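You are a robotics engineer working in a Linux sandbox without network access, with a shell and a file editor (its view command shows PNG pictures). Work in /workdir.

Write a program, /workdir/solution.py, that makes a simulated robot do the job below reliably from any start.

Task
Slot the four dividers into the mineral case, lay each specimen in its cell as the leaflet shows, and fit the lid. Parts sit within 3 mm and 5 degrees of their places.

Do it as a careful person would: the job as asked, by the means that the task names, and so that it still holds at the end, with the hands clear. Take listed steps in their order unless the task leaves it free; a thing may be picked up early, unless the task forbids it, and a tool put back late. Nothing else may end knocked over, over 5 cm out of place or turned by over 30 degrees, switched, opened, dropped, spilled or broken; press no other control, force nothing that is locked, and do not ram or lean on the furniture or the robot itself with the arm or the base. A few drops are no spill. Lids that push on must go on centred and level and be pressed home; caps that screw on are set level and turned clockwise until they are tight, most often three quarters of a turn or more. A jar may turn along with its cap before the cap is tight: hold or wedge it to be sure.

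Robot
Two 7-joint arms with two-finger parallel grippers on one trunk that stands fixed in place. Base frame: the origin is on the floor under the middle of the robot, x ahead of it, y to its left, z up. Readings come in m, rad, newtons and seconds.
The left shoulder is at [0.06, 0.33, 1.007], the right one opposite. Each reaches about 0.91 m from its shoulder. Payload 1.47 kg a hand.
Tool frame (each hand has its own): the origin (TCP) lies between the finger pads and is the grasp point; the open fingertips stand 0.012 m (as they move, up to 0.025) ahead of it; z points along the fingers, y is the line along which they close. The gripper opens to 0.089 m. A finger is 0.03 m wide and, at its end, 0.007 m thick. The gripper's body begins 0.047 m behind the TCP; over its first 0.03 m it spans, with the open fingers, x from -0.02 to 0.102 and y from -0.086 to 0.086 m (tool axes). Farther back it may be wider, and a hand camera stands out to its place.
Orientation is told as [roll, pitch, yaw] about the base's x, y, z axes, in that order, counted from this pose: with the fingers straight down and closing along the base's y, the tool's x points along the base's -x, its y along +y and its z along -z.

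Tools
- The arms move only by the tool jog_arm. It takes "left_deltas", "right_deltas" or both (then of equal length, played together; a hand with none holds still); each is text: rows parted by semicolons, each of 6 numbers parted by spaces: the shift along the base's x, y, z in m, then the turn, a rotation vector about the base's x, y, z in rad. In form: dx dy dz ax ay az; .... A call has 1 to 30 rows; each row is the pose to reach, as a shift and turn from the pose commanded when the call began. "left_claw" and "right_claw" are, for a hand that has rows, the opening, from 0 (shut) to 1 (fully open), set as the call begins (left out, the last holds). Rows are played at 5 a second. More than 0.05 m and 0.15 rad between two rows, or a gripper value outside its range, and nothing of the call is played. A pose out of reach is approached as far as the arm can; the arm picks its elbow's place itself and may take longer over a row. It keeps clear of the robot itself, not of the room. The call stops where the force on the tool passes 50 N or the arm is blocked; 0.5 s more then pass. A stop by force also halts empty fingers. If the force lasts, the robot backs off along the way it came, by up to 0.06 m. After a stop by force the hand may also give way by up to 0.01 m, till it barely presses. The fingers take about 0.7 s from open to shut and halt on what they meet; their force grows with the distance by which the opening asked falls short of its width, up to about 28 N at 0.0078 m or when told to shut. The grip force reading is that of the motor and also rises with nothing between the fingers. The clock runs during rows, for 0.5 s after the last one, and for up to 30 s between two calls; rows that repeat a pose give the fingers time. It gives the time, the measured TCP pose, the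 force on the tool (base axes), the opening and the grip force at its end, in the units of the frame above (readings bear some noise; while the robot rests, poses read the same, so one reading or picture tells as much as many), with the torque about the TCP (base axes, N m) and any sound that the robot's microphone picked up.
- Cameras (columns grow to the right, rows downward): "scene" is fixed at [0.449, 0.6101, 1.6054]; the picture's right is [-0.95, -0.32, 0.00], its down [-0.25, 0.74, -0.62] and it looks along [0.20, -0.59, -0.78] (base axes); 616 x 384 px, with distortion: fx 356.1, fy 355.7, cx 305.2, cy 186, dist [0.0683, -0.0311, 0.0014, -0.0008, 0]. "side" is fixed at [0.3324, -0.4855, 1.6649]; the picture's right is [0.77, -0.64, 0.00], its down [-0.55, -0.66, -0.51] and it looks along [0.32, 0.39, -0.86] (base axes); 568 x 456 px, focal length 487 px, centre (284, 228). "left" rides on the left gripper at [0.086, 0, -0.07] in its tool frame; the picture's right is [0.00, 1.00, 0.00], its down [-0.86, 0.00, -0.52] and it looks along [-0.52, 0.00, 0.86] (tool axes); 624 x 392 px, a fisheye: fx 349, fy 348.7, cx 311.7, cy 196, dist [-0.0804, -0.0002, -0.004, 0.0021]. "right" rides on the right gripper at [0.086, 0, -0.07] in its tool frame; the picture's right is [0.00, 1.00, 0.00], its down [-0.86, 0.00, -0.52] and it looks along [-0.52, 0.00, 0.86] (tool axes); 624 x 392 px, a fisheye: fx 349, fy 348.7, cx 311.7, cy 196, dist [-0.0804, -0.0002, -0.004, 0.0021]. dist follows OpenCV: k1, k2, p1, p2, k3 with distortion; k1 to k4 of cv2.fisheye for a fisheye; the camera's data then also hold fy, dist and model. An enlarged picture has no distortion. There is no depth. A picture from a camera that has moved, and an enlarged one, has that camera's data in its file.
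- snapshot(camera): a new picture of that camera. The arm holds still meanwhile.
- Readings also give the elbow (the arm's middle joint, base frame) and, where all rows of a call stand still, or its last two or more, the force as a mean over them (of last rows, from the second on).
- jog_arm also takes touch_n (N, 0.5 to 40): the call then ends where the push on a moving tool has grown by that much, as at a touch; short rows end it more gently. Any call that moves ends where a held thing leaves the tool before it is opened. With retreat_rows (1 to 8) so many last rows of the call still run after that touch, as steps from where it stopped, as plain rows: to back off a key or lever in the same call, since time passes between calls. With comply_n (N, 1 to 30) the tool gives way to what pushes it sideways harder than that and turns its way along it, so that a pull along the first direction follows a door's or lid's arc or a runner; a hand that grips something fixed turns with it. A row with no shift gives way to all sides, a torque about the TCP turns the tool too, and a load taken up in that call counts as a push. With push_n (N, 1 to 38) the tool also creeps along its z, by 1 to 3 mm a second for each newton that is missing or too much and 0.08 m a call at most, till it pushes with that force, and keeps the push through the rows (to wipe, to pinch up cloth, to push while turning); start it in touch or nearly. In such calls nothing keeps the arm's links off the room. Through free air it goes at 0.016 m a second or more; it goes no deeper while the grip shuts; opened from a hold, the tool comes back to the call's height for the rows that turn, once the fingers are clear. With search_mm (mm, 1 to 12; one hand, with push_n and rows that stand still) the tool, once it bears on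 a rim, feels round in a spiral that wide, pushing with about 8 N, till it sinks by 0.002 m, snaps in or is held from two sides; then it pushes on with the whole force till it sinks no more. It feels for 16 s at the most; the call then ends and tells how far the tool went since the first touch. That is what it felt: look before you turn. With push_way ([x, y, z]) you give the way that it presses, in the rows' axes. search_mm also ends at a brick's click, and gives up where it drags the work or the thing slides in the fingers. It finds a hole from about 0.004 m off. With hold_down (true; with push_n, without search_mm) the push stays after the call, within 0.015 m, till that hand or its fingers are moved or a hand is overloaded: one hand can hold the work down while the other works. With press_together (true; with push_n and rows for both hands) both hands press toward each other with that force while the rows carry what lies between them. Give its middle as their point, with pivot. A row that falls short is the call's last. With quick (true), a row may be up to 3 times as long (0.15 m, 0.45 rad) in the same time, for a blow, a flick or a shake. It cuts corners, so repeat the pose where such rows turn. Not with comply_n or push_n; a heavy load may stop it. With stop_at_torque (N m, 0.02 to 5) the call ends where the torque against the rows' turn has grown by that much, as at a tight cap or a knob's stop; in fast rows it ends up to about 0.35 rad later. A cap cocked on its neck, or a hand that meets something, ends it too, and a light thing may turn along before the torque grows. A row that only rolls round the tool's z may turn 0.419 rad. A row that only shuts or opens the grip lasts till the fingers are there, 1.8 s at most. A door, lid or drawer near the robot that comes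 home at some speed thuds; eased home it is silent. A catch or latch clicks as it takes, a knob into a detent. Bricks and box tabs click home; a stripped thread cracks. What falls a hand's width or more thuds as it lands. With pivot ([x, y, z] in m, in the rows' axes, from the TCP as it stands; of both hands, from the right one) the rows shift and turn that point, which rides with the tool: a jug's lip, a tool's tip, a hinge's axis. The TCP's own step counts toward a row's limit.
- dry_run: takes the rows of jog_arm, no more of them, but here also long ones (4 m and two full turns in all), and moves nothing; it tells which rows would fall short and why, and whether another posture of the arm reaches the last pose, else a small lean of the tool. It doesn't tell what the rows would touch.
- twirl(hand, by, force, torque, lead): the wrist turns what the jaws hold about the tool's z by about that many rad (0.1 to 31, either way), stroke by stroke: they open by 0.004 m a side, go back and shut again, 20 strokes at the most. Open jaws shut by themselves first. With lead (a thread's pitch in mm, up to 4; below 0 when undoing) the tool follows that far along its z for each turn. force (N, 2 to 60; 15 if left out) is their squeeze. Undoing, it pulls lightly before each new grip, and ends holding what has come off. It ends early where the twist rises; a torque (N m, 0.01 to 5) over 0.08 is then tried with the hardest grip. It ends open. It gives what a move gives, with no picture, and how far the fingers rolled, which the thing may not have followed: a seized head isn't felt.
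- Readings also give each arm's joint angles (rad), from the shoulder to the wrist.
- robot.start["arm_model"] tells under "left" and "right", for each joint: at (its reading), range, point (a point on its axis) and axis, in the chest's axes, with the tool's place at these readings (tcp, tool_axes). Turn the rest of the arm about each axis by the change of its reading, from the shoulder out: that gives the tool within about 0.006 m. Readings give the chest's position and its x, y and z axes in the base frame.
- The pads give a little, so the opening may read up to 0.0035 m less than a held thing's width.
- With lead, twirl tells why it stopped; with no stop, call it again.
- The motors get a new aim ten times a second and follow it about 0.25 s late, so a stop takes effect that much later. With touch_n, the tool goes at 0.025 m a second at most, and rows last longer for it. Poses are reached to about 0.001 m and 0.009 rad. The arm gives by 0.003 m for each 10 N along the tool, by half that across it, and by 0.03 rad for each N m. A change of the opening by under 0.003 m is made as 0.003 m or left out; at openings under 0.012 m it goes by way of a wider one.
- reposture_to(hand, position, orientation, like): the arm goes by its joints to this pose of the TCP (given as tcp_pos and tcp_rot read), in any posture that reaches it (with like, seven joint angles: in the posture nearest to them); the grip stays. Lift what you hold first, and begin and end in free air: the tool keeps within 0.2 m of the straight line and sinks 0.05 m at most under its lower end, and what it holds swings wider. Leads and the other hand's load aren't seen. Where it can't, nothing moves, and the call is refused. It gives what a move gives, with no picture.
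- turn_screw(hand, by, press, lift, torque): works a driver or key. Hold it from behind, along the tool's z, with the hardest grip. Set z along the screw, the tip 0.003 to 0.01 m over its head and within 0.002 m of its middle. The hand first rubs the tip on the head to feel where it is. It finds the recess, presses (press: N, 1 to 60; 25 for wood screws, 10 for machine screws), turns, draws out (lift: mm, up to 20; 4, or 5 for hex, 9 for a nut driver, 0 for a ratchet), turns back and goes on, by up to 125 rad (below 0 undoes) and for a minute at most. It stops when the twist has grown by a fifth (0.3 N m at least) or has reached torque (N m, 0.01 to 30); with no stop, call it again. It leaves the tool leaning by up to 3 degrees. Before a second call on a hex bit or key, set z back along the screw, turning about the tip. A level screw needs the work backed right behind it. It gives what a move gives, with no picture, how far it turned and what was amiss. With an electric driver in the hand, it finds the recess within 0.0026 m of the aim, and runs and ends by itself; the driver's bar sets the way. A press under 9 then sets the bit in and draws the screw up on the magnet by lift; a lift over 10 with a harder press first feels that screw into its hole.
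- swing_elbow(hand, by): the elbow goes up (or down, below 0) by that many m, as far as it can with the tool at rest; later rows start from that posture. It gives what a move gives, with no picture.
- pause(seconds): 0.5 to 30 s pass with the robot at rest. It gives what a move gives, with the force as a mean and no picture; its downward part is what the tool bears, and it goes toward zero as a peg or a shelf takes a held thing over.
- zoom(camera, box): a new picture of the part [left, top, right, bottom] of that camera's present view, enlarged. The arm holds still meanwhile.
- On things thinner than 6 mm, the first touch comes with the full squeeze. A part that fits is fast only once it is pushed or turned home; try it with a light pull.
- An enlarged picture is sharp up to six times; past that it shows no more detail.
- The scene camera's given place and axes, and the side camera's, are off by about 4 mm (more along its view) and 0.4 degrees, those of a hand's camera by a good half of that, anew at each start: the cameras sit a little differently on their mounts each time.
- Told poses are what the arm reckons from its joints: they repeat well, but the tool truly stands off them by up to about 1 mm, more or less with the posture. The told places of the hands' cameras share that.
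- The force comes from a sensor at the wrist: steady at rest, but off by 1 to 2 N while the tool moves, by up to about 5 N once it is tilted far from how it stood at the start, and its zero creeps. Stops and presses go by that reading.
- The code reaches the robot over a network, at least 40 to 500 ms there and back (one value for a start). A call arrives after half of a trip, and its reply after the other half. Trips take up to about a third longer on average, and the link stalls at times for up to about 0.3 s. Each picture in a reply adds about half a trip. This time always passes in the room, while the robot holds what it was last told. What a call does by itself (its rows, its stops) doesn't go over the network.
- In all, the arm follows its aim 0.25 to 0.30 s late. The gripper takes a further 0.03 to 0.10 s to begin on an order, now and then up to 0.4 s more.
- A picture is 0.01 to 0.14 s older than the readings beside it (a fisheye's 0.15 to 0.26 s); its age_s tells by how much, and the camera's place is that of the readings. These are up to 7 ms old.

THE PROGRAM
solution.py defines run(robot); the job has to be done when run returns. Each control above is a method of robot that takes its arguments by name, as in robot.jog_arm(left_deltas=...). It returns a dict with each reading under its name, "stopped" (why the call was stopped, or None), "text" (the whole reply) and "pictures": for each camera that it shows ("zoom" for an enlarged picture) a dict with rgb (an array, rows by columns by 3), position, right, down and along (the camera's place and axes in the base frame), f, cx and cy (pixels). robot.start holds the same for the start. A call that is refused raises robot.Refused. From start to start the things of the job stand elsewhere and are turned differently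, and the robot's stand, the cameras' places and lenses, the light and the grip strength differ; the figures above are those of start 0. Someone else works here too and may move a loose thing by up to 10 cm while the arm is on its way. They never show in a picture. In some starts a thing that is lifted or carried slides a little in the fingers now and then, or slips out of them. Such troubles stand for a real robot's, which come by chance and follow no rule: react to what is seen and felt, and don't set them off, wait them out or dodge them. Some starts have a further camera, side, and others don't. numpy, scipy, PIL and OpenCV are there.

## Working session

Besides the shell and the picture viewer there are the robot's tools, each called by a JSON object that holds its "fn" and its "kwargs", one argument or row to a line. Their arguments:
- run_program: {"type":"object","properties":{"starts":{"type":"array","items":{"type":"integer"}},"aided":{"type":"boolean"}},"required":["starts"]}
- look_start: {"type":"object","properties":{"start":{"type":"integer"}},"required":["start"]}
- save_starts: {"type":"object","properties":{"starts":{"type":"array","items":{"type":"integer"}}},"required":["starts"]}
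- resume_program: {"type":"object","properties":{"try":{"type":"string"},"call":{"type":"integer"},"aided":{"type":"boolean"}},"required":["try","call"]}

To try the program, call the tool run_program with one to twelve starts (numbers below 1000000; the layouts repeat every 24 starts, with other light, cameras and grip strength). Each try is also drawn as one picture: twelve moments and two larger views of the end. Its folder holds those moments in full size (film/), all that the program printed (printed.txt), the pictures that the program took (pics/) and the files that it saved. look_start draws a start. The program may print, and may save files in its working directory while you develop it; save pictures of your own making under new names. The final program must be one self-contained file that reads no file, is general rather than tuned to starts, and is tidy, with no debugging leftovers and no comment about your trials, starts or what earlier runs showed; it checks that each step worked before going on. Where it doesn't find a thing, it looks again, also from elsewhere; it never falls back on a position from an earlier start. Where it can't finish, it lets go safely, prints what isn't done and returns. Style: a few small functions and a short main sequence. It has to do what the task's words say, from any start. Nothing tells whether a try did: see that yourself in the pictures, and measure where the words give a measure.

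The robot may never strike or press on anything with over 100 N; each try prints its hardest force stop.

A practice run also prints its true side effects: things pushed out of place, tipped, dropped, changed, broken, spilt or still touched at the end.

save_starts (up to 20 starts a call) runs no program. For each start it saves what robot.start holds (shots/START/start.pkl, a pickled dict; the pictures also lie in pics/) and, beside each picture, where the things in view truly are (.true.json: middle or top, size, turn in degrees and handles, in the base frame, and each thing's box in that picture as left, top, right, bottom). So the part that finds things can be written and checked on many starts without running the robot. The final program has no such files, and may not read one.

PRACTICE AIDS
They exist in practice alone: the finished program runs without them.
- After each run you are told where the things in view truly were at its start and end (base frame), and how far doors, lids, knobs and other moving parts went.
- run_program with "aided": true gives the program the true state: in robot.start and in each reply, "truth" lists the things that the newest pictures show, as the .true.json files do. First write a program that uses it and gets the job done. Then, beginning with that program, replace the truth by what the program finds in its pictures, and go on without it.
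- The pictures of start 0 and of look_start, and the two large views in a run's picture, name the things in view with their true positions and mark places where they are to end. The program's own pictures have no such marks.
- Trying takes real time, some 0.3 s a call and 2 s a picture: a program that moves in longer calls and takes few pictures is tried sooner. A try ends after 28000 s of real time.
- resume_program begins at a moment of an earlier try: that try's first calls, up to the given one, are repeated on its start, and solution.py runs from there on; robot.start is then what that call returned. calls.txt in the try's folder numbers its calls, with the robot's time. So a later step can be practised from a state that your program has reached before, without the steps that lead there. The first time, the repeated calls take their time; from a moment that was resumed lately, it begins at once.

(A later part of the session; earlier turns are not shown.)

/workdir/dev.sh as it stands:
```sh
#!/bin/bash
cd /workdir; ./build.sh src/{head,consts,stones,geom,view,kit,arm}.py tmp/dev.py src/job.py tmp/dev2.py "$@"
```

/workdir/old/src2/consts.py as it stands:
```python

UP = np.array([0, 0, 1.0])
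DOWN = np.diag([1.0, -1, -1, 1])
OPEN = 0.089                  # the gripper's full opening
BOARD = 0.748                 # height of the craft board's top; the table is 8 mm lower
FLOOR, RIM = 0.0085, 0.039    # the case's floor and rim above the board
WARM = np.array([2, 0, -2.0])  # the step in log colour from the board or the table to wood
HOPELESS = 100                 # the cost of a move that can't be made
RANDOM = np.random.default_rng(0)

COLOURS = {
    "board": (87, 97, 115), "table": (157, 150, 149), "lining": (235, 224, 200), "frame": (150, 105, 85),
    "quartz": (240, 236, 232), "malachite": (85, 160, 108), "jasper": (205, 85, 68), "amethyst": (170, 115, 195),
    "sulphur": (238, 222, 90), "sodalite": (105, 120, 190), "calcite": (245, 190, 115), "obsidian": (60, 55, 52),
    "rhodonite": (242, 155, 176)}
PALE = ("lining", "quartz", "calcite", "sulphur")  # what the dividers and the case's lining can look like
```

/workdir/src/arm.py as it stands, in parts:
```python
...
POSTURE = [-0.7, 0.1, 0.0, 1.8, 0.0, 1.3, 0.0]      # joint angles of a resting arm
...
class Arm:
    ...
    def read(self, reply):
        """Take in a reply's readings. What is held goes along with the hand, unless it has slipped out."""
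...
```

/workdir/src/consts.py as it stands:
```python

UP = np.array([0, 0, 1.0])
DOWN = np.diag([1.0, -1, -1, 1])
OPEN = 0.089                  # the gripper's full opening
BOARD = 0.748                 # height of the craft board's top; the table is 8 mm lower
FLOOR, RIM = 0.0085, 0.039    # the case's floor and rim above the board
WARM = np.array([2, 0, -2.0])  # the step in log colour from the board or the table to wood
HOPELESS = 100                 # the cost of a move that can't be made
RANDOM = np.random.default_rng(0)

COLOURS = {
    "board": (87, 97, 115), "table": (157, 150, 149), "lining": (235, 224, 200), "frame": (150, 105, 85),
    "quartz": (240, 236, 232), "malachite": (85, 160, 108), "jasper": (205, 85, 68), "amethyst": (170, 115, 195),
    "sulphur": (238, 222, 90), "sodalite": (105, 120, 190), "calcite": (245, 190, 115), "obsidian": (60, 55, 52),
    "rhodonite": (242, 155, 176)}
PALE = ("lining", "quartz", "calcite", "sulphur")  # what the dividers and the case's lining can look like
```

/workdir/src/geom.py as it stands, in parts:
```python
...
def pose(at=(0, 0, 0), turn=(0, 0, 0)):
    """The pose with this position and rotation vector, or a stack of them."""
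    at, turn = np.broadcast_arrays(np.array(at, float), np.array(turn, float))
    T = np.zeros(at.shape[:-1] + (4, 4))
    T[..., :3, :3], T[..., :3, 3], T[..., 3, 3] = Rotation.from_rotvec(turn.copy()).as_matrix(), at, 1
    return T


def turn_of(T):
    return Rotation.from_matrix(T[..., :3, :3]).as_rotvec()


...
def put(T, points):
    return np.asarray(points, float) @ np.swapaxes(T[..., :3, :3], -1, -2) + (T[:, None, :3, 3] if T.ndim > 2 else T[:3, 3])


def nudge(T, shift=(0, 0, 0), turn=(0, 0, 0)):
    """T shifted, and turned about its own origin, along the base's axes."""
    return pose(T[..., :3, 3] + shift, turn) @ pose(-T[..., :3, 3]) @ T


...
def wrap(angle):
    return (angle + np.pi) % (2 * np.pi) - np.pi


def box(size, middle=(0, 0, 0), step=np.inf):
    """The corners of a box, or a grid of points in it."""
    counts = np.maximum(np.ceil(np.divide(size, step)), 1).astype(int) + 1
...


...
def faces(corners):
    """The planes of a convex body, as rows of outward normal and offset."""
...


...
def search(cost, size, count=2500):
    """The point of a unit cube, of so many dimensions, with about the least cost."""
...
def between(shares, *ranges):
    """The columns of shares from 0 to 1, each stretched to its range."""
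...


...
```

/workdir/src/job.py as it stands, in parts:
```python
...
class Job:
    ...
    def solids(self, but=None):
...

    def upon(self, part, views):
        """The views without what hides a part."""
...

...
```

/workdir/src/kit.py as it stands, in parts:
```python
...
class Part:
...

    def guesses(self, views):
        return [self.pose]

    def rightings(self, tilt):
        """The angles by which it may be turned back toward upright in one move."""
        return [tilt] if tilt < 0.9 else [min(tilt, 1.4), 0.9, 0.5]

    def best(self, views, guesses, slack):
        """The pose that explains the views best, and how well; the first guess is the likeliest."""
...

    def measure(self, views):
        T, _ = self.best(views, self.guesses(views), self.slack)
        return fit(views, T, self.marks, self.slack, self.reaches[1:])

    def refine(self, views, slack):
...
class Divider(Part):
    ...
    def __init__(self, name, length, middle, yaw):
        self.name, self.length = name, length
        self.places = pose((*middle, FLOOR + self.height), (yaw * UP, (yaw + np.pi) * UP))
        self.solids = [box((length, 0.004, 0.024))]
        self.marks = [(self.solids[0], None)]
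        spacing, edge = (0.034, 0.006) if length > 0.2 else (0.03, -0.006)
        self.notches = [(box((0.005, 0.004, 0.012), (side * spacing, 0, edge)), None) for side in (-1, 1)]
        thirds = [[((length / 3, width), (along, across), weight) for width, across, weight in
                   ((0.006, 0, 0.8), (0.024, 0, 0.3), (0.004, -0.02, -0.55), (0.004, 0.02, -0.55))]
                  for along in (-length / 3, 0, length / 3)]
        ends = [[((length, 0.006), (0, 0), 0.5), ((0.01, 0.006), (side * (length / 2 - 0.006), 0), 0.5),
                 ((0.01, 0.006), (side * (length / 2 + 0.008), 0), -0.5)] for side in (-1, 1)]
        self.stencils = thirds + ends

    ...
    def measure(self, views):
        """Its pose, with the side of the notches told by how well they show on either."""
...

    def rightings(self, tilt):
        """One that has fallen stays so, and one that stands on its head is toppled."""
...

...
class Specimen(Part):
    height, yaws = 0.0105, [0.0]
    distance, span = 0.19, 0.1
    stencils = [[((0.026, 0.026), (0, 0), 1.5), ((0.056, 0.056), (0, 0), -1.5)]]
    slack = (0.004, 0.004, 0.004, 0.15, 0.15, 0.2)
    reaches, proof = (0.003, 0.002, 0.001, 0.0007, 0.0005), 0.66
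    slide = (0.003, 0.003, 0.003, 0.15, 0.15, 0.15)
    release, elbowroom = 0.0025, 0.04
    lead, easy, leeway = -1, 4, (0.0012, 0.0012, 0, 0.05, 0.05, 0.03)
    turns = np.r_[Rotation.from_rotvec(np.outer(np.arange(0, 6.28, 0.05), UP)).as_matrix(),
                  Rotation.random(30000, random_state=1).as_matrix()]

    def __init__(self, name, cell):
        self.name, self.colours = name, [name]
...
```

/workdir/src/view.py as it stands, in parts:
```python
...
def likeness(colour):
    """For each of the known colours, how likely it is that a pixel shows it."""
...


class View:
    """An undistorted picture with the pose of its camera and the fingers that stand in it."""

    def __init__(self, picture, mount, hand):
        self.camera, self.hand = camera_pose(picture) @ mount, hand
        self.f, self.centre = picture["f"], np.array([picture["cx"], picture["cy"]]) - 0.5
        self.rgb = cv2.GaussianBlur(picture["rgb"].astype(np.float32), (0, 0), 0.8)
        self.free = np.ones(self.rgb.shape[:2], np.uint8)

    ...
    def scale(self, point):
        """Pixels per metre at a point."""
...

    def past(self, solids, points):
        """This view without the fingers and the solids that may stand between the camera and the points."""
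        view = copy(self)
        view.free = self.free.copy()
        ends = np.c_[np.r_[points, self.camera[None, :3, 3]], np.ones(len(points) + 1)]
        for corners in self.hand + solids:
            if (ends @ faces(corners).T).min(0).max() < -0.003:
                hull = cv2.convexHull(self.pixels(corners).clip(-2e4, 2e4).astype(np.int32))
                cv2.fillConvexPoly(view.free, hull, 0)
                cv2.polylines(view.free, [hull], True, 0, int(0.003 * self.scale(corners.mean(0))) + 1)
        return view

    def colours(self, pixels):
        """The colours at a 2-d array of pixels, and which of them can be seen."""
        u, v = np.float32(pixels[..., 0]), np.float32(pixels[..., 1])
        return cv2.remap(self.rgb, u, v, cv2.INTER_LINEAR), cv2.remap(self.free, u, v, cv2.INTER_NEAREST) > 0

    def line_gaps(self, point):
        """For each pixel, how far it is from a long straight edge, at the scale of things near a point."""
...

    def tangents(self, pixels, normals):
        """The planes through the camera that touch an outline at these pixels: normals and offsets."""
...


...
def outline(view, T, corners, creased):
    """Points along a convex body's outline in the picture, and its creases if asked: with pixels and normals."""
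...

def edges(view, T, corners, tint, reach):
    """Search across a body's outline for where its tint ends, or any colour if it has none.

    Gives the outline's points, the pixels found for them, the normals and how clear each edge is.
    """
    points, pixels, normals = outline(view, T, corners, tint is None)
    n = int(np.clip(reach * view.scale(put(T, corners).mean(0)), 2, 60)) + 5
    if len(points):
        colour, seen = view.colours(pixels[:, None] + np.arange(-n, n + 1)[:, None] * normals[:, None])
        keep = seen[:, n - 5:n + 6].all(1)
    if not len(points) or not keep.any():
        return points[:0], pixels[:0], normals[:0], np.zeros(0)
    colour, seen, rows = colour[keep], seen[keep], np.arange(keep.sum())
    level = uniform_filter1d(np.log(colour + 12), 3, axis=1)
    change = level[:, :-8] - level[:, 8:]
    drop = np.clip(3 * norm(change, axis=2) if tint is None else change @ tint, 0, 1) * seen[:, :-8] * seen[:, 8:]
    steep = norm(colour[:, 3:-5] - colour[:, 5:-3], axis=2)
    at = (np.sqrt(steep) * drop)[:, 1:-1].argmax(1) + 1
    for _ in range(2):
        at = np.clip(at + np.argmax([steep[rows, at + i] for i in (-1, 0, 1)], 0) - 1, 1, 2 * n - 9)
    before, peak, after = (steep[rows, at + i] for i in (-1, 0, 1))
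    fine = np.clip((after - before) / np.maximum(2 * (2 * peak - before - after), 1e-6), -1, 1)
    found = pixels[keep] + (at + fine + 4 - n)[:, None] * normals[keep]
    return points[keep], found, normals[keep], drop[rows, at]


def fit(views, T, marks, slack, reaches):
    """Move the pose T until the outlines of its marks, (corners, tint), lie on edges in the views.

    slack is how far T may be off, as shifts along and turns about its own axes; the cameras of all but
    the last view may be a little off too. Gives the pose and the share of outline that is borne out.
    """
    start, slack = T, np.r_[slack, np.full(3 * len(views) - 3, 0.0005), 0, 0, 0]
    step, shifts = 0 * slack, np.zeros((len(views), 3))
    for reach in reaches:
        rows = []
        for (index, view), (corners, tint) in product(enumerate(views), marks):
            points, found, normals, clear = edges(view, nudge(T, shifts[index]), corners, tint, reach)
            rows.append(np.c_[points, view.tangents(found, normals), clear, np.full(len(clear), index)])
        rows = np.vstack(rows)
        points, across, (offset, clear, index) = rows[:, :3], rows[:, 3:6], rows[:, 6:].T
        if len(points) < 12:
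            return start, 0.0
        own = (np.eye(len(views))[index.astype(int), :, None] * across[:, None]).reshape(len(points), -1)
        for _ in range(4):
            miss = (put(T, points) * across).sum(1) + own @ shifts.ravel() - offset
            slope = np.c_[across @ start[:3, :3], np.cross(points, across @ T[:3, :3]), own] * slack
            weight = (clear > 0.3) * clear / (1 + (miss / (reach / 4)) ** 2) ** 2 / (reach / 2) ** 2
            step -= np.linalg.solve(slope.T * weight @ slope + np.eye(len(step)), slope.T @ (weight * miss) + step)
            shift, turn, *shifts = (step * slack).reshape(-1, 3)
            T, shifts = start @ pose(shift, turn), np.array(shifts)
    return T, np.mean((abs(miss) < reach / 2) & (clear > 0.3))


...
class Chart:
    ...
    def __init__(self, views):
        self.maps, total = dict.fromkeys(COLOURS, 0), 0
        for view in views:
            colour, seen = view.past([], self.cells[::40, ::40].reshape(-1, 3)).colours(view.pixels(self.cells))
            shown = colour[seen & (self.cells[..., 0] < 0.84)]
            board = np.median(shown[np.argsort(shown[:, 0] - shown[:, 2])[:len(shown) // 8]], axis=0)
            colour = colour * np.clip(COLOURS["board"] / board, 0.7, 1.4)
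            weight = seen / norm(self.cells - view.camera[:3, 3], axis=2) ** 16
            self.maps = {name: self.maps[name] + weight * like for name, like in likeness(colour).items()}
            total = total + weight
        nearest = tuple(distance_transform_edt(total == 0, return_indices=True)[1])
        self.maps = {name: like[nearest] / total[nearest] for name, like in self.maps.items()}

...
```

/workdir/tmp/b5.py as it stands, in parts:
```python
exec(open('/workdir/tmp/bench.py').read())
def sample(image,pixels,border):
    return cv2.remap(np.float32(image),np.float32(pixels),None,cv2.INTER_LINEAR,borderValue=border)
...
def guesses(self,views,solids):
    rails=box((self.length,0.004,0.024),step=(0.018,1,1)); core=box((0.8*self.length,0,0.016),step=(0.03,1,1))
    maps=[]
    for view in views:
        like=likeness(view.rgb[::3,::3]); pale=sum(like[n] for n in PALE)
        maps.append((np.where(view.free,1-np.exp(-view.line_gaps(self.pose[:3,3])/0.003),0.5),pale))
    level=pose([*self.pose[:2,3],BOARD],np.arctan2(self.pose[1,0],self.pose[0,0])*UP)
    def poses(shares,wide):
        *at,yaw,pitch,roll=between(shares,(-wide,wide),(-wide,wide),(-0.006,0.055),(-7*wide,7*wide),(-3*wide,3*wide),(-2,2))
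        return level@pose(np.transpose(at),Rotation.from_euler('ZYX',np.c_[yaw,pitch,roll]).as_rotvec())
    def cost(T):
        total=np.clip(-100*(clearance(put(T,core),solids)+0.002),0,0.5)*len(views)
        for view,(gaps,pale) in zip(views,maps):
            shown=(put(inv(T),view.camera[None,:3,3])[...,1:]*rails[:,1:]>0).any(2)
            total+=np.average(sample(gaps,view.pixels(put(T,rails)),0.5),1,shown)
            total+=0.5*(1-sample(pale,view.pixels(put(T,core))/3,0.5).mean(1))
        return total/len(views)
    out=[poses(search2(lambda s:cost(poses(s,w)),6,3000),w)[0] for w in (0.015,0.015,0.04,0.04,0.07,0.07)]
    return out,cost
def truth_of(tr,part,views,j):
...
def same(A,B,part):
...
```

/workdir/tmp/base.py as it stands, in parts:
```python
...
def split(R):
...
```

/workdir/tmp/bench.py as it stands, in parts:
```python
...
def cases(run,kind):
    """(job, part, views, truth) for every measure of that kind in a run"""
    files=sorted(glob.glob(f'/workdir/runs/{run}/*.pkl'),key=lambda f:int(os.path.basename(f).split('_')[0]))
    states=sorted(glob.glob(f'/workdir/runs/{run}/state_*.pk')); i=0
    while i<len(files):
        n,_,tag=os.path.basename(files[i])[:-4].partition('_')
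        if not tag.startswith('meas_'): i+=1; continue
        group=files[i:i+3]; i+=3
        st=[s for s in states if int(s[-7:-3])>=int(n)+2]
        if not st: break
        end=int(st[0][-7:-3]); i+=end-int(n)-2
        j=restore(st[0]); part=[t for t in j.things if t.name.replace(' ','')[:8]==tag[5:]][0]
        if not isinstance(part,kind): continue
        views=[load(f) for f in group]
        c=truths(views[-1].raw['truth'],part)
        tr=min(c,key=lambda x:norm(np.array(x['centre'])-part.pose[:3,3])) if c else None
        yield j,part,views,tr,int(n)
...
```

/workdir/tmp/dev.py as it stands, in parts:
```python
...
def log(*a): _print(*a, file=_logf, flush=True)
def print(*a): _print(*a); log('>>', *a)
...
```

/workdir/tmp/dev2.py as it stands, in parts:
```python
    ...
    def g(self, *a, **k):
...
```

```bash
cd /workdir && python3 - <<'E'
s=open('src/view.py').read()
s=s.replace('''        for (index, view), (corners, tint) in product(enumerate(views), marks):
            points, found, normals, clear = edges(view, nudge(T, shifts[index]), corners, tint, reach)
            rows.append(np.c_[points, view.tangents(found, normals), clear, np.full(len(clear), index)])
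''','''        for index, view in enumerate(views):
            for corners, tint in marks(T, view.camera[:3, 3]) if callable(marks) else marks:
                points, found, normals, clear = edges(view, nudge(T, shifts[index]), corners, tint, reach)
                rows.append(np.c_[points, view.tangents(found, normals), clear, np.full(len(clear), index)])
''')
open('src/view.py','w').write(s)
s=open('src/kit.py').read()
s=s.replace('''        self.marks = [(self.solids[0], None)]
        spacing''','''        spacing''')
s=s.replace('''    def guesses(self, views):
        return [self.pose] + [nudge(self.pose, rise''','''    def marks(self, T, eye):
        """The long faces that show to an eye: the upper one is brighter than all round it, a side is yellower."""
        size, sight = np.ptp(self.solids[0], axis=0), put(inv(T), eye)[1:] / norm(eye - T[:3, 3])
        for normal, width in zip(np.eye(3)[1:] * np.sign(sight)[:, None], abs(sight) * (0.024, 0.004)):
            if width > 0.001:
                yield box(size * (normal == 0), normal * size / 2), BRIGHT if T[2, :3] @ normal > 0.7 else YELLOW

    def guesses(self, views):
        return [self.pose] + [nudge(self.pose, rise''')
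open('src/kit.py','w').write(s)
s=open('src/consts.py').read()
s=s.replace('HOPELESS','BRIGHT, YELLOW = np.array([1.3, 1.3, 1.3]), np.array([1, 4, -5.0])\nHOPELESS')
open('src/consts.py','w').write(s)
E
cat > tmp/b6.py <<'E'
exec(open('/workdir/tmp/b5.py').read().split("if __name__")[0])
for run in sys.argv[1:]:
    for j,part,views,tr,n in cases(run,Divider):
        if run=='014_start3' and n not in (17,21,31,43,139,171,187,126,143,183,199,212,225,238,295): continue
        if n==126: tr=dict(centre=[0.69,-0.09,0.774],yaw=-95,tilt=89)
        truth=pose(tr['centre'],np.radians(tr['yaw']+180)*UP); part.pose=truth
        v=j.upon(part,views); truth,ts=truth_of(tr,part,v,j); t0=time.time()
        gs=[nudge(truth,RANDOM.normal(size=3)*(0.004,0.004,0.002),RANDOM.normal(size=3)*0.02) for _ in range(10)]
        fits=[fit(v,T,part.marks,part.slack,part.reaches) for T in gs]
        print(run,n,part.name[:6],'true s%.2f'%ts,((truth[:3,3]-tr['centre'])*1e3).round(1),' '.join('%.0f>%.0f:%.2f'%(1e3*same(g,truth,part),1e3*same(T,truth,part),s) for g,(T,s) in zip(gs,fits)),flush=True)
E
python3 tmp/b6.py 015_start0 015_start2 014_start3
```

```text
015_start0 17 far lo true s0.89 [0.6 0.8 0.2] 2>0:0.91 8>0:0.91 10>0:0.91 6>0:0.91 5>0:0.91 5>0:0.91 8>0:0.91 10>0:0.91 11>0:0.91 7>0:0.91
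015_start0 24 far lo true s0.82 [0.2 0.  0.3] 7>1:0.82 11>0:0.82 9>0:0.82 9>8:0.81 10>0:0.82 8>6:0.81 6>0:0.83 6>0:0.83 10>0:0.82 6>1:0.83
015_start0 29 near l true s0.90 [0.3 1.  0.2] 7>0:0.89 7>0:0.90 7>0:0.90 12>0:0.89 5>0:0.89 4>0:0.89 8>0:0.90 6>0:0.89 9>0:0.90 6>0:0.89
015_start0 36 near l true s0.90 [ 0.7 -0.  -0. ] 5>4:0.88 8>6:0.88 7>0:0.91 5>2:0.88 7>2:0.89 10>9:0.88 10>2:0.89 6>3:0.88 8>4:0.87 9>5:0.88
015_start0 41 left s true s0.84 [0.6 0.2 0.3] 7>0:0.84 11>0:0.84 6>0:0.84 10>0:0.84 4>0:0.84 13>0:0.84 6>0:0.84 7>0:0.84 7>0:0.84 6>0:0.84
015_start0 51 left s true s0.83 [0.1 0.9 0.2] 6>1:0.85 4>0:0.85 8>1:0.85 6>2:0.85 4>1:0.85 7>1:0.85 6>1:0.85 6>7:0.82 9>7:0.83 7>7:0.82
015_start0 56 right  true s0.91 [ 0.2 -0.6  0.5] 11>0:0.90 4>0:0.90 7>0:0.90 7>0:0.90 5>0:0.90 4>0:0.90 9>0:0.90 12>0:0.91 7>0:0.90 4>0:0.90
015_start0 63 right  true s0.98 [-0.  -0.4  0.4] 11>6:0.98 8>5:0.97 7>4:0.96 7>0:0.98 7>4:0.97 4>1:0.98 9>4:0.97 7>4:0.97 7>1:0.97 9>1:0.98
015_start2 17 far lo true s0.77 [-0.4  0.4 -0.4] 9>1:0.82 4>1:0.81 7>1:0.81 8>1:0.82 7>1:0.81 4>1:0.82 13>1:0.82 4>1:0.82 7>1:0.82 7>1:0.82
015_start2 24 far lo true s0.79 [-0.5 -0.1  0.4] 5>2:0.77 2>2:0.78 6>2:0.77 7>0:0.78 4>2:0.78 7>2:0.78 4>2:0.78 3>2:0.78 8>2:0.77 6>2:0.78
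015_start2 29 near l true s0.65 [-0.2 -0.9  1.1] 10>1:0.69 5>1:0.68 5>1:0.68 8>1:0.68 9>1:0.68 8>1:0.68 8>1:0.68 7>1:0.68 6>1:0.69 6>1:0.68
015_start2 36 near l true s0.58 [-1.3 -0.  -1. ] 9>3:0.75 5>5:0.76 7>5:0.77 5>2:0.76 6>2:0.75 10>8:0.73 6>4:0.78 11>14:0.36 3>2:0.73 9>8:0.71
014_start3 17 far lo true s0.72 [-0.4  0.1  0.3] 3>0:0.71 10>0:0.71 4>0:0.71 11>0:0.71 6>0:0.71 9>0:0.72 11>1:0.72 5>0:0.71 6>0:0.71 9>0:0.71
```

```bash
cd /workdir && ls runs/014_start3/state* | head -12; python3 - <<'E'
s=open('tmp/bench.py').read()
s=s.replace("end=int(st[0][-7:-3]); i+=end-int(n)-2","end=int(st[0][-7:-3])\n        if run>='015': i+=end-int(n)-2\n        elif i<len(files) and files[i].split('/')[-1][4:]==files[i-1].split('/')[-1][4:] and int(n) not in (153,165): i+=1")
open('tmp/bench.py','w').write(s)
s=open('tmp/b6.py').read()
s=s.replace("' '.join('%.0f>%.0f:%.2f'%(1e3*same(g,truth,part),1e3*same(T,truth,part),s) for g,(T,s) in zip(gs,fits))","' '.join('%s%.0f:%.2f'%(((inv(truth)@T)[:3,3]*1e3).round().astype(int),np.degrees(turn_of(inv(truth)@T)[0]),s) for g,(T,s) in zip(gs[:6],fits))")
open('tmp/b6.py','w').write(s)
E
python3 tmp/b6.py 015_start2 014_start3
```

```text
runs/014_start3/state_0446.pk
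runs/014_start3/state_0519.pk
runs/014_start3/state_0573.pk
runs/014_start3/state_0969.pk
runs/014_start3/state_1016.pk
runs/014_start3/state_1058.pk
runs/014_start3/state_1126.pk
runs/014_start3/state_1519.pk
runs/014_start3/state_1614.pk
015_start2 17 far lo true s0.77 [-0.4  0.4 -0.4] [ 0  0 -1]-0:0.82 [ 0  0 -1]-0:0.81 [ 0  0 -1]-0:0.82 [ 0  0 -1]-0:0.82 [ 0  0 -1]-0:0.82 [ 0  0 -1]-0:0.81
015_start2 24 far lo true s0.79 [-0.5 -0.1  0.4] [-2  0  0]0:0.77 [2 0 0]0:0.77 [0 0 0]0:0.78 [7 0 0]0:0.79 [2 0 0]0:0.79 [2 0 0]0:0.78
015_start2 29 near l true s0.65 [-0.2 -0.9  1.1] [0 0 0]0:0.69 [-1  0  0]0:0.68 [0 0 0]0:0.69 [0 0 0]0:0.69 [0 0 0]0:0.68 [-1  0  0]0:0.69
015_start2 36 near l true s0.58 [-1.3 -0.  -1. ] [ 4  0 -1]0:0.75 [-6  0 -1]0:0.75 [ 0  0 -1]-0:0.71 [-2  0 -1]0:0.76 [ 2  0 -1]0:0.76 [-9  0 -1]-0:0.71
014_start3 17 far lo true s0.72 [-0.4  0.1  0.3] [0 0 0]0:0.71 [1 0 1]0:0.72 [0 0 0]0:0.72 [1 0 1]0:0.72 [0 0 0]0:0.71 [1 0 1]0:0.72
014_start3 21 far lo true s0.49 [-0.1 -0.2  0.1] [-1  0 -1]3:0.67 [-1  0 -1]3:0.67 [-3  0  0]3:0.67 [-1  0 -1]3:0.67 [-1  0 -1]2:0.65 [-3  0  0]2:0.69
014_start3 31 far lo true s0.66 [ 0.2 -0.   0.3] [1 0 1]0:0.64 [0 0 1]0:0.66 [0 0 1]0:0.66 [0 0 1]0:0.66 [0 0 1]0:0.66 [0 0 1]0:0.65
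014_start3 43 far lo true s0.83 [ 0.4  0.2 -0.2] [0 0 0]0:0.77 [-1  0  0]0:0.77 [-1  0  0]0:0.77 [-1  0  0]0:0.77 [-1  0  0]0:0.77 [-1  0  0]0:0.77
014_start3 126 far lo true s0.77 [ 0.  -0.1  0.2] [0 0 0]0:0.77 [0 0 0]0:0.77 [0 0 0]0:0.76 [0 0 0]0:0.77 [0 0 0]0:0.77 [0 0 0]0:0.77
014_start3 139 near l true s0.77 [-0.1  0.2  0.4] [0 0 0]0:0.76 [0 0 0]0:0.76 [0 0 0]0:0.76 [0 0 0]0:0.76 [0 0 0]0:0.76 [0 0 0]0:0.76
014_start3 143 near l true s0.82 [-0.4  0.6  0.3] [0 0 0]0:0.82 [0 0 0]0:0.82 [0 0 0]0:0.82 [0 0 0]0:0.81 [0 0 0]0:0.82 [0 0 0]0:0.82
014_start3 171 left s true s0.83 [-0.1  0.2  0.4] [0 0 0]0:0.82 [0 0 0]0:0.82 [0 0 0]0:0.82 [0 0 0]0:0.82 [0 0 0]0:0.82 [0 0 0]0:0.82
014_start3 183 left s true s0.00 [0. 0. 0.] [ 1 -2  1]1:0.00 [3 6 4]-0:0.00 [ 0  2 -2]-2:0.00 [-4  5 -3]1:0.00 [-3  2 -1]1:0.00 [ 2 -2  3]2:0.00
014_start3 187 right  true s0.61 [ 0.4 -0.3  0.3] [0 0 0]-0:0.62 [0 0 0]-0:0.62 [0 0 0]-0:0.63 [0 1 0]6:0.77 [0 0 0]-0:0.63 [0 0 0]-0:0.62
014_start3 199 right  true s0.74 [ 0.1 -0.6  0.2] [0 0 0]0:0.74 [-7  0  0]-0:0.71 [0 0 0]0:0.75 [-7  0  0]-0:0.72 [0 0 0]0:0.75 [0 0 0]0:0.75
014_start3 212 right  true s0.74 [-0.  -0.   0.3] [2 0 0]-0:0.72 [1 0 0]-0:0.71 [2 0 0]-0:0.70 [4 0 0]-0:0.74 [0 0 0]-0:0.72 [0 0 0]-0:0.71
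014_start3 225 right  true s0.71 [0.2 0.2 0.4] [4 0 0]-0:0.65 [0 0 0]-0:0.70 [4 0 0]-0:0.65 [-6  0  0]-0:0.68 [0 0 0]-0:0.70 [0 0 0]-0:0.70
014_start3 238 right  true s0.69 [-0.   0.1  0.4] [5 0 0]0:0.68 [3 0 0]-0:0.69 [3 0 0]0:0.69 [5 0 0]0:0.68 [2 0 0]-0:0.71 [-1 -4 -8]0:0.33
014_start3 295 right  true s0.70 [-0.3 -0.4  0.7] [0 0 0]0:0.69 [0 0 0]0:0.69 [0 0 0]0:0.69 [0 0 0]0:0.69 [0 0 0]0:0.70 [-2  0  0]0:0.71
```

```bash
cd /workdir && cat > tmp/b7.py <<'E'
exec(open('/workdir/tmp/b5.py').read().split("if __name__")[0])
for run in sys.argv[1:]:
    for j,part,views,tr,n in cases(run,Divider):
        if run=='014_start3' and n not in (31,43,126,143,183,199,225): continue
        if run!='014_start3' and n not in (24,29,36,63): continue
        if n==126: tr=dict(centre=[0.69,-0.09,0.774],yaw=-95,tilt=89)
        truth=pose(tr['centre'],np.radians(tr['yaw']+180)*UP); part.pose=truth; j.holders=[]
        if run=='014_start3':
            j.things=[j.case,j.lid,part]
        truth,ts=truth_of(tr,part,j.upon(part,views),j)
        for rep in range(2):
            part.pose=nudge(pose([*tr['centre'][:2],0.81],np.radians(tr['yaw']+180)*UP),RANDOM.uniform(-1,1,3)*(0.04,0.04,0),RANDOM.uniform(-.25,.25)*UP)
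            v=j.upon(part,views); t0=time.time()
            gs,cost=guesses(part,v,j.solids(part)); t1=time.time()-t0
            fits=[fit(v,T,part.marks,part.slack,part.reaches) for T in gs]
            print(run,n,part.name[:6],'true s%.2f c%.2f |'%(ts,cost(truth[None])[0]),' '.join('[c%.2f s%.2f e%.0f>%.0f]'%(cost(g[None])[0],s,1e3*same(g,truth,part),1e3*same(T,truth,part)) for g,(T,s) in zip(gs,fits)),'%.1fs'%t1,flush=True)
E
sed -i 's/for w in (0.015,0.015,0.04,0.04,0.07,0.07)/for w in (0.06,)*6/' tmp/b5.py
python3 tmp/b7.py 015_start2 015_start0 014_start3
```

```text
015_start2 24 far lo true s0.79 c0.36 | [c0.33 s0.71 e8>7] [c0.34 s0.70 e9>7] [c0.38 s0.72 e6>3] [c0.35 s0.73 e3>1] [c0.34 s0.73 e5>0] [c0.33 s0.71 e9>7] 2.0s
015_start2 24 far lo true s0.79 c0.34 | [c0.34 s0.71 e9>7] [c0.35 s0.69 e10>8] [c0.33 s0.72 e7>4] [c0.34 s0.70 e10>7] [c0.33 s0.72 e11>5] [c0.33 s0.71 e9>5] 1.9s
015_start2 29 near l true s0.65 c0.43 | [c0.41 s0.67 e13>1] [c0.40 s0.52 e13>12] [c0.41 s0.57 e15>3] [c0.41 s0.69 e16>2] [c0.40 s0.68 e15>1] [c0.41 s0.62 e14>1] 1.6s
015_start2 29 near l true s0.65 c0.42 | [c0.41 s0.69 e10>1] [c0.40 s0.69 e5>1] [c0.41 s0.68 e5>1] [c0.38 s0.69 e10>1] [c0.40 s0.54 e12>9] [c0.40 s0.54 e14>10] 1.8s
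015_start2 36 near l true s0.58 c0.51 | [c0.41 s0.74 e60>61] [c0.39 s0.72 e60>61] [c0.43 s0.73 e59>61] [c0.46 s0.23 e67>69] [c0.39 s0.72 e60>61] [c0.43 s0.72 e60>61] 1.9s
015_start2 36 near l true s0.58 c0.51 | [c0.41 s0.72 e64>61] [c0.40 s0.45 e74>71] [c0.42 s0.39 e20>20] [c0.40 s0.74 e61>61] [c0.41 s0.74 e63>61] [c0.41 s0.63 e75>64] 1.8s
015_start0 24 far lo true s0.82 c0.31 | [c0.31 s0.77 e7>5] [c0.40 s0.77 e12>7] [c0.33 s0.78 e6>3] [c0.34 s0.77 e11>7] [c0.34 s0.77 e12>7] [c0.33 s0.80 e8>0] 2.0s
015_start0 24 far lo true s0.82 c0.31 | [c0.32 s0.75 e7>7] [c0.33 s0.77 e6>3] [c0.30 s0.77 e10>7] [c0.32 s0.75 e9>7] [c0.33 s0.77 e9>6] [c0.34 s0.75 e10>7] 1.9s
015_start0 29 near l true s0.90 c0.57 | [c0.43 s0.47 e27>23] [c0.41 s0.68 e15>9] [c0.38 s0.89 e13>0] [c0.34 s0.89 e10>0] [c0.40 s0.89 e11>0] [c0.43 s0.89 e12>0] 1.6s
015_start0 29 near l true s0.90 c0.58 | [c0.37 s0.88 e15>0] [c0.36 s0.89 e14>0] [c0.37 s0.84 e15>2] [c0.38 s0.89 e9>0] [c0.38 s0.65 e17>11] [c0.38 s0.89 e15>0] 1.6s
015_start0 36 near l true s0.90 c0.32 | [c0.23 s0.77 e62>61] [c0.25 s0.75 e62>61] [c0.22 s0.75 e62>61] [c0.25 s0.75 e62>61] [c0.35 s0.55 e28>28] [c0.33 s0.81 e14>8] 1.9s
015_start0 36 near l true s0.90 c0.32 | [c0.33 s0.84 e9>1] [c0.29 s0.81 e10>8] [c0.31 s0.79 e14>8] [c0.33 s0.84 e9>0] [c0.36 s0.38 e26>28] [c0.32 s0.81 e13>8] 1.9s
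015_start0 63 right  true s0.98 c0.33 | [c0.34 s0.83 e13>0] [c0.33 s0.83 e10>0] [c0.33 s0.83 e16>0] [c0.33 s0.83 e12>0] [c0.31 s0.77 e15>10] [c0.29 s0.83 e10>0] 2.1s
015_start0 63 right  true s0.98 c0.32 | [c0.32 s0.83 e9>0] [c0.32 s0.80 e12>6] [c0.32 s0.78 e14>10] [c0.32 s0.83 e13>0] [c0.29 s0.83 e11>0] [c0.32 s0.83 e16>0] 1.8s
014_start3 31 far lo true s0.66 c0.38 | [c0.31 s0.61 e17>12] [c0.29 s0.66 e15>2] [c0.30 s0.66 e15>2] [c0.29 s0.66 e16>2] [c0.29 s0.52 e16>16] [c0.28 s0.66 e10>2] 1.8s
014_start3 31 far lo true s0.66 c0.38 | [c0.27 s0.66 e6>2] [c0.26 s0.65 e12>2] [c0.28 s0.66 e13>2] [c0.26 s0.66 e10>2] [c0.30 s0.58 e15>16] [c0.26 s0.66 e13>2] 1.7s
014_start3 43 far lo true s0.83 c0.35 | [c0.32 s0.69 e14>13] [c0.32 s0.66 e15>13] [c0.32 s0.68 e14>13] [c0.32 s0.69 e11>13] [c0.34 s0.76 e10>1] [c0.32 s0.68 e16>13] 2.0s
014_start3 43 far lo true s0.83 c0.35 | [c0.32 s0.77 e6>3] [c0.36 s0.61 e28>15] [c0.32 s0.77 e9>2] [c0.34 s0.78 e11>3] [c0.33 s0.68 e17>12] [c0.33 s0.77 e7>3] 2.0s
014_start3 126 far lo true s0.77 c0.18 | [c0.22 s0.80 e9>1] [c0.18 s0.79 e6>1] [c0.17 s0.79 e5>1] [c0.19 s0.79 e8>1] [c0.18 s0.79 e3>1] [c0.17 s0.80 e3>1] 2.0s
014_start3 126 far lo true s0.77 c0.18 | [c0.18 s0.79 e6>1] [c0.17 s0.79 e5>1] [c0.17 s0.57 e13>13] [c0.19 s0.80 e5>1] [c0.17 s0.57 e13>13] [c0.17 s0.80 e5>1] 2.0s
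014_start3 143 near l true s0.82 c0.28 | [c0.20 s0.79 e79>81] [c0.19 s0.79 e80>81] [c0.20 s0.79 e80>81] [c0.23 s0.79 e81>81] [c0.23 s0.79 e79>81] [c0.21 s0.79 e80>81] 1.9s
014_start3 143 near l true s0.82 c0.26 | [c0.20 s0.79 e80>81] [c0.21 s0.79 e83>81] [c0.19 s0.79 e83>81] [c0.20 s0.79 e81>81] [c0.21 s0.79 e78>81] [c0.20 s0.79 e78>81] 1.9s
014_start3 183 left s true s0.67 c0.72 | [c0.59 s0.74 e31>28] [c0.59 s0.92 e28>27] [c0.58 s0.95 e24>24] [c0.59 s0.38 e31>32] [c0.58 s0.88 e27>26] [c0.58 s0.96 e24>22] 1.5s
014_start3 183 left s true s0.67 c0.71 | [c0.58 s0.88 e24>22] [c0.58 s0.96 e24>23] [c0.58 s0.89 e14>14] [c0.57 s0.96 e26>24] [c0.58 s0.95 e39>36] [c0.58 s0.92 e44>41] 1.4s
014_start3 199 right  true s0.74 c0.40 | [c0.40 s0.71 e4>0] [c0.38 s0.72 e7>0] [c0.41 s0.72 e5>0] [c0.38 s0.71 e4>0] [c0.40 s0.72 e8>0] [c0.38 s0.68 e7>7] 1.6s
014_start3 199 right  true s0.74 c0.38 | [c0.20 s0.66 e65>64] [c0.20 s0.66 e65>64] [c0.19 s0.66 e65>64] [c0.21 s0.66 e64>64] [c0.21 s0.66 e65>64] [c0.24 s0.66 e64>64] 1.6s
014_start3 225 right  true s0.71 c0.32 | [c0.20 s0.68 e64>64] [c0.20 s0.68 e64>64] [c0.21 s0.68 e66>64] [c0.19 s0.68 e64>64] [c0.19 s0.68 e64>64] [c0.20 s0.68 e65>64] 1.6s
014_start3 225 right  true s0.71 c0.32 | [c0.19 s0.68 e66>64] [c0.20 s0.68 e65>64] [c0.19 s0.68 e64>64] [c0.20 s0.68 e65>64] [c0.20 s0.68 e65>64] [c0.18 s0.68 e65>64] 1.6s
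```

```bash
cd /workdir && cat > tmp/x1.py <<'E'

def run(robot):
    def show(r):
        print(np.round(r['left_joint angles'],2), r['left_tcp_pos'], r['time_s'], [l[:200] for l in r['text'].split('\n') if not l.startswith(('left_','right_','chest','time_s','truth'))])
    show(robot.start)
    print([ (j['range']) for j in robot.start.get('arm_model',{}).get('left',{}).get('joints',[])])
    for pos,like in (([0.42,0.65,1.06],POSTURE),([0.46,0.7,1.0],[-0.7,0.4,0,1.6,0,1.3,0]),([0.46,0.7,1.0],[-0.7,0.4,0,1.6,0,1.3,0]),([0.42,0.65,1.06],POSTURE)):
        try: show(robot.reposture_to(hand='left',position=pos,like=like,orientation=[0,0,wrap(0.7+np.pi)]))
        except robot.Refused as e: print('refused',e)
E
./dev.sh tmp/x1.py
```

```text
(no output)
```

{"fn": "resume_program", "kwargs": {
  "try": "015_start2",
  "call": 74
}}

```text
start 2: the program ran to its end; ended at 254 s after 4 calls; force stops 0; side effects: none; picture: runs/016_start2/film.png
truly, at the start (base frame, m): mineral case middle [0.674, 0.055, 0.767], turned -90.0 degrees; long divider middle [0.55, 0.32, 0.76], turned -90.0 degrees; short divider middle [0.77, -0.21, 0.76], turned -90.0 degrees; long divider middle [0.59, 0.32, 0.76], turned -90.0 degrees; short divider middle [0.81, -0.21, 0.76], turned -90.0 degrees; jasper specimen middle [0.685, -0.347, 0.754], turned -176.0 degrees; malachite specimen middle [0.564, -0.135, 0.759], turned -63.0 degrees; quartz specimen middle [0.67, -0.203, 0.759], turned 100.0 degrees; sodalite specimen middle [0.779, -0.335, 0.759], turned 164.0 degrees; sulphur specimen middle [0.558, -0.343, 0.756], turned -38.0 degrees; amethyst specimen middle [0.619, -0.205, 0.759], turned -77.0 degrees; rhodonite specimen middle [0.72, -0.285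, 0.759], turned 40.0 degrees; obsidian specimen middle [0.701, -0.136, 0.759], turned -66.0 degrees; calcite specimen middle [0.622, -0.351, 0.751], turned 119.0 degrees; glazed case lid middle [0.769, 0.395, 0.763], turned 96.0 degrees
truly, at the end (base frame, m): mineral case middle [0.675, 0.055, 0.767], turned -90.0 degrees; long divider middle [0.706, 0.056, 0.768], turned -90.0 degrees; short divider middle [0.77, -0.21, 0.76], turned -90.0 degrees; long divider middle [0.59, 0.32, 0.76], turned -90.0 degrees; short divider middle [0.81, -0.21, 0.76], turned -90.0 degrees; jasper specimen middle [0.685, -0.347, 0.754], turned -176.0 degrees; malachite specimen middle [0.564, -0.135, 0.759], turned -63.0 degrees; quartz specimen middle [0.67, -0.203, 0.759], turned 100.0 degrees; sodalite specimen middle [0.779, -0.335, 0.759], turned 164.0 degrees; sulphur specimen middle [0.558, -0.343, 0.755], turned -38.0 degrees; amethyst specimen middle [0.619, -0.205, 0.759], turned -77.0 degrees; rhodonite specimen middle [0.72, -0.285, 0.759], turned 40.0 degrees; obsidian specimen middle [0.701, -0.136, 0.759], turned -66.0 degrees; calcite specimen middle [0.622, -0.351, 0.751], turned 119.0 degrees; glazed case lid middle [0.769, 0.395, 0.763], turned 96.0 degrees
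[ 1.52 -0.01 -2.24  1.77 -0.01  1.36 -0.02] [0.4201, 0.6498, 1.0594] 244.3 ["left joints allow a turn about the tool's z of: [2.967, -2.967]"]
[]
[ 1.51 -0.01 -2.23  1.77 -0.01  1.37 -0.02] [0.4198, 0.6501, 1.0599] 247.8 []
[-0.68  0.24 -0.08  1.65  0.02  1.26 -0.05] [0.4603, 0.6993, 1.0001] 251.2 []
[-0.68  0.24 -0.08  1.65  0.02  1.26 -0.06] [0.4601, 0.6997, 0.9999] 252.2 []
[-0.65  0.01 -0.07  1.77 -0.    1.37 -0.02] [0.4199, 0.6499, 1.0601] 253.4 []
```

```bash
cd /workdir && python3 - <<'E'
s=open('src/view.py').read()
s=s.replace('''    def past(self, solids, points):
        """This view without the fingers and the solids that may stand between the camera and the points."""
        view = copy(self)
        view.free = self.free.copy()
        ends = np.c_[np.r_[points, self.camera[None, :3, 3]], np.ones(len(points) + 1)]
        for corners in self.hand + solids:
            if (ends @ faces(corners).T).min(0).max() < -0.003:
''','''    def past(self, solids, points=None):
        """This view without the fingers and these solids, or just those that may hide these points."""
        view = copy(self)
        view.free = self.free.copy()
        for corners in self.hand + solids:
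            planes = faces(corners)
            if points is None or (np.vstack([points, self.camera[:3, 3]]) @ planes[:, :3].T + planes[:, 3]).min(0).max() < -0.003:
''')
s=s.replace('''        u, v = np.float32(pixels[..., 0]), np.float32(pixels[..., 1])
        return cv2.remap(self.rgb, u, v, cv2.INTER_LINEAR), cv2.remap(self.free, u, v, cv2.INTER_NEAREST) > 0
''','''        return sample(self.rgb, pixels), sample(self.free, pixels) > 0
''')
s=s.replace('''class View:''','''def sample(image, pixels, beyond=0):
    """An image's values at a 2-d array of pixels."""
    return cv2.remap(image, np.float32(pixels), None, cv2.INTER_LINEAR, borderValue=beyond)


class View:''')
s=s.replace('''view.past([], self.cells[::40, ::40].reshape(-1, 3)).colours''','''view.past([]).colours''')
a=s.index('def edges('); b=s.index('def fit(')
s=s[:a]+'''def edges(view, T, corners, tint, reach):
    """Search across a body's outline for where its tint ends; without a tint, for any edge, at its creases too.

    Gives the outline's points, the pixels found for them, the normals and how clear each edge is (below 0: hidden).
    """
    points, pixels, normals = outline(view, T, corners, tint is None)
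    if not len(points):
        return points, pixels, normals, np.zeros(0)
    n, rows = int(np.clip(reach * view.scale(put(T, corners).mean(0)), 2, 60)) + 5, np.arange(len(points))
    colour, seen = view.colours(pixels[:, None] + np.arange(-n, n + 1)[:, None] * normals[:, None])
    level = uniform_filter1d(np.log(colour + 12), 3, axis=1)
    change = level[:, :-8] - level[:, 8:]
    drop = np.clip(3 * norm(change, axis=2) if tint is None else change @ tint, 0, 1) * seen[:, :-8] * seen[:, 8:]
    steep = norm(colour[:, 3:-5] - colour[:, 5:-3], axis=2)
    at = (np.sqrt(steep) * drop)[:, 1:-1].argmax(1) + 1
    for _ in range(2):
        at = np.clip(at + np.argmax([steep[rows, at + i] for i in (-1, 0, 1)], 0) - 1, 1, 2 * n - 9)
    before, peak, after = (steep[rows, at + i] for i in (-1, 0, 1))
    fine = np.clip((after - before) / np.maximum(2 * (2 * peak - before - after), 1e-6), -1, 1)
    found = pixels + (at + fine + 4 - n)[:, None] * normals
    return points, found, normals, np.where(seen[:, n - 5:n + 6].all(1), drop[rows, at], -1)


'''+s[b:]
s=s.replace('''        if len(points) < 12:
            return start, 0.0
''','''        if (clear > 0).sum() < 12:
            return start, 0.0
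''')
s=s.replace("return T, np.mean((abs(miss) < reach / 2) & (clear > 0.3))","return T, np.mean((abs(miss) < reach / 2) & (clear > 0.3)) / max(np.mean(clear >= 0), 0.4)")
open('src/view.py','w').write(s)

s=open('src/kit.py').read()
a=s.index('    def guesses(self, views):\n        return [self.pose] + [nudge(self.pose, rise'); b=s.index('    def rightings(self, tilt):\n        """One that')
s=s[:a]+'''    def guesses(self, views):
        """The last pose, and poses near it, standing or fallen, that are pale and lie along lines in the views."""
        rails, core = box((self.length, 0.004, 0.024), step=(0.018, 1, 1)), box((self.length, 0, 0.016), step=(0.03, 1, 1))
        gaps = [np.where(view.free, 1 - np.exp(-view.line_gaps(self.pose[:3, 3]) / 0.003), 0.5) for view in views]
        pale = [sum(map(likeness(view.rgb[::3, ::3]).get, PALE)) for view in views]
        level = pose([*self.pose[:2, 3], BOARD], np.arctan2(self.pose[1, 0], self.pose[0, 0]) * UP)

        def poses(shares, scope):
            *at, yaw, pitch, roll = between(shares, *np.outer((1, 1, 0, 7, 3, 0), (-scope, scope))
                                            + [(0, 0), (0, 0), (-0.006, 0.055), (0, 0), (0, 0), (-2, 2)])
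            return level @ pose(np.transpose(at), Rotation.from_euler("ZYX", np.c_[yaw, pitch, roll]).as_rotvec())

        def cost(T):
            return sum(np.average(sample(gap, view.pixels(put(T, rails)), 0.5), 1,
                                  (put(inv(T), view.camera[None, :3, 3]) * rails > 0)[..., 1:].any(2))
                       - sample(like, view.pixels(put(T, core)) / 3, 0.5).mean(1) / 2
                       for view, gap, like in zip(views, gaps, pale))
        return [self.pose] + [poses(search(lambda shares: cost(poses(shares, scope)), 6), scope)[0]
                              for scope in np.linspace(0.015, 0.085, 8)]

    def refine(self, views, slack):
        """Its pose, with the side of the notches told by how well they show on either."""
        T, support = super().refine(views, slack)
        both = T @ pose(turn=[(0, 0, 0), (np.pi, 0, 0)])
        return max(both, key=lambda T: fit(views, T, self.notches, np.full(6, 1e-4), [0.003])[1] + 0.15 * T[2, 2]), support

'''+s[b:]
s=s.replace('''    def measure(self, views):
        T, _ = self.best(views, self.guesses(views), self.slack)
        return fit(views, T, self.marks, self.slack, self.reaches[1:])
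''','''    def measure(self, views):
        return self.best(views, self.guesses(views), self.slack)
''')
s=s.replace("0.0007, 0.0005), 0.66","0.0007, 0.0005), 0.48")
open('src/kit.py','w').write(s)
E
cat > tmp/b7.py <<'E'
exec(open('/workdir/tmp/b5.py').read().split("if __name__")[0].replace('def sample','def xsample'))
for run in sys.argv[1:]:
    for j,part,views,tr,n in cases(run,Divider):
        if run=='014_start3' and n not in (31,43,126,143): continue
        if n==126: tr=dict(centre=[0.69,-0.09,0.774],yaw=-95,tilt=89)
        truth=pose(tr['centre'],np.radians(tr['yaw']+180)*UP); part.pose=truth
        if run=='014_start3':
            j.things=[j.case,j.lid,part]
            if n==143: j.things.append(j.dividers[0]); j.dividers[0].pose=prev
        truth,ts=truth_of(tr,part,j.upon(part,views),j); prev=truth
        screens=[b for t in j.things if t is not part for b in t.screens()]
        out=[]
        for rep in range(3):
            part.pose=nudge(pose([*tr['centre'][:2],0.81],np.radians(tr['yaw']+180)*UP),RANDOM.uniform(-1,1,3)*(0.045,0.045,0),RANDOM.uniform(-.3,.3)*UP)
            v=[x.past(screens) for x in views]; t0=time.time()
            fits=[fit(v,T,part.marks,part.slack,part.reaches) for T in part.guesses(v)]
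            e=lambda T: norm((inv(truth)@T)[1:3,3])+0.02*np.sqrt(max(0,1-(inv(truth)@T)[2,2]**2))
            good=[s for T,s in fits if e(T)<0.002]; bad=[s for T,s in fits if e(T)>=0.002]
            out.append('[%d good %.2f bad %.2f]'%(len(good),max(good+[0]),max(bad+[0])))
        print(run,n,part.name[:6],'true s%.2f'%ts,*out,'%.1fs'%(time.time()-t0),flush=True)
E
python3 tmp/b7.py 015_start2 015_start0 014_start3
```

```text
015_start2 17 far lo true s0.77 [5 good 0.83 bad 0.55] [5 good 0.82 bad 0.56] [2 good 0.82 bad 0.64] 1.1s
015_start2 24 far lo true s0.79 [0 good 0.00 bad 0.01] [0 good 0.00 bad 0.00] [0 good 0.00 bad 0.00] 1.1s
015_start2 29 near l true s0.65 [5 good 0.68 bad 0.58] [5 good 0.71 bad 0.46] [7 good 0.68 bad 0.48] 1.1s
015_start2 36 near l true s0.58 [0 good 0.00 bad 0.01] [0 good 0.00 bad 0.01] [0 good 0.00 bad 0.00] 1.1s
015_start0 17 far lo true s0.89 [4 good 0.78 bad 0.55] [4 good 0.91 bad 0.53] [3 good 0.91 bad 0.50] 1.1s
015_start0 24 far lo true s0.82 [0 good 0.00 bad 0.18] [0 good 0.00 bad 0.00] [0 good 0.00 bad 0.00] 1.1s
015_start0 29 near l true s0.90 [7 good 0.89 bad 0.43] [7 good 0.89 bad 0.56] [5 good 0.89 bad 0.50] 1.2s
015_start0 36 near l true s0.91 [0 good 0.00 bad 0.00] [0 good 0.00 bad 0.00] [0 good 0.00 bad 0.00] 1.1s
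015_start0 41 left s true s0.84 [6 good 0.84 bad 0.15] [5 good 0.84 bad 0.46] [5 good 0.84 bad 0.36] 1.2s
015_start0 51 left s true s0.83 [0 good 0.00 bad 0.00] [0 good 0.00 bad 0.01] [0 good 0.00 bad 0.01] 1.0s
015_start0 56 right  true s0.91 [5 good 0.90 bad 0.52] [8 good 0.90 bad 0.02] [7 good 0.90 bad 0.15] 1.2s
015_start0 63 right  true s0.98 [0 good 0.00 bad 0.01] [0 good 0.00 bad 0.02] [0 good 0.00 bad 0.01] 1.0s
014_start3 31 far lo true s0.66 [8 good 0.66 bad 0.17] [3 good 0.66 bad 0.82] [6 good 0.66 bad 0.77] 1.1s
014_start3 43 far lo true s0.83 [0 good 0.00 bad 0.00] [0 good 0.00 bad 0.01] [0 good 0.00 bad 0.00] 1.0s
014_start3 126 far lo true s0.77 [0 good 0.00 bad 0.02] [0 good 0.00 bad 0.00] [0 good 0.00 bad 0.01] 1.0s
014_start3 143 near l true s0.82 [0 good 0.00 bad 0.00] [0 good 0.00 bad 0.22] [2 good 0.23 bad 0.23] 1.2s
```

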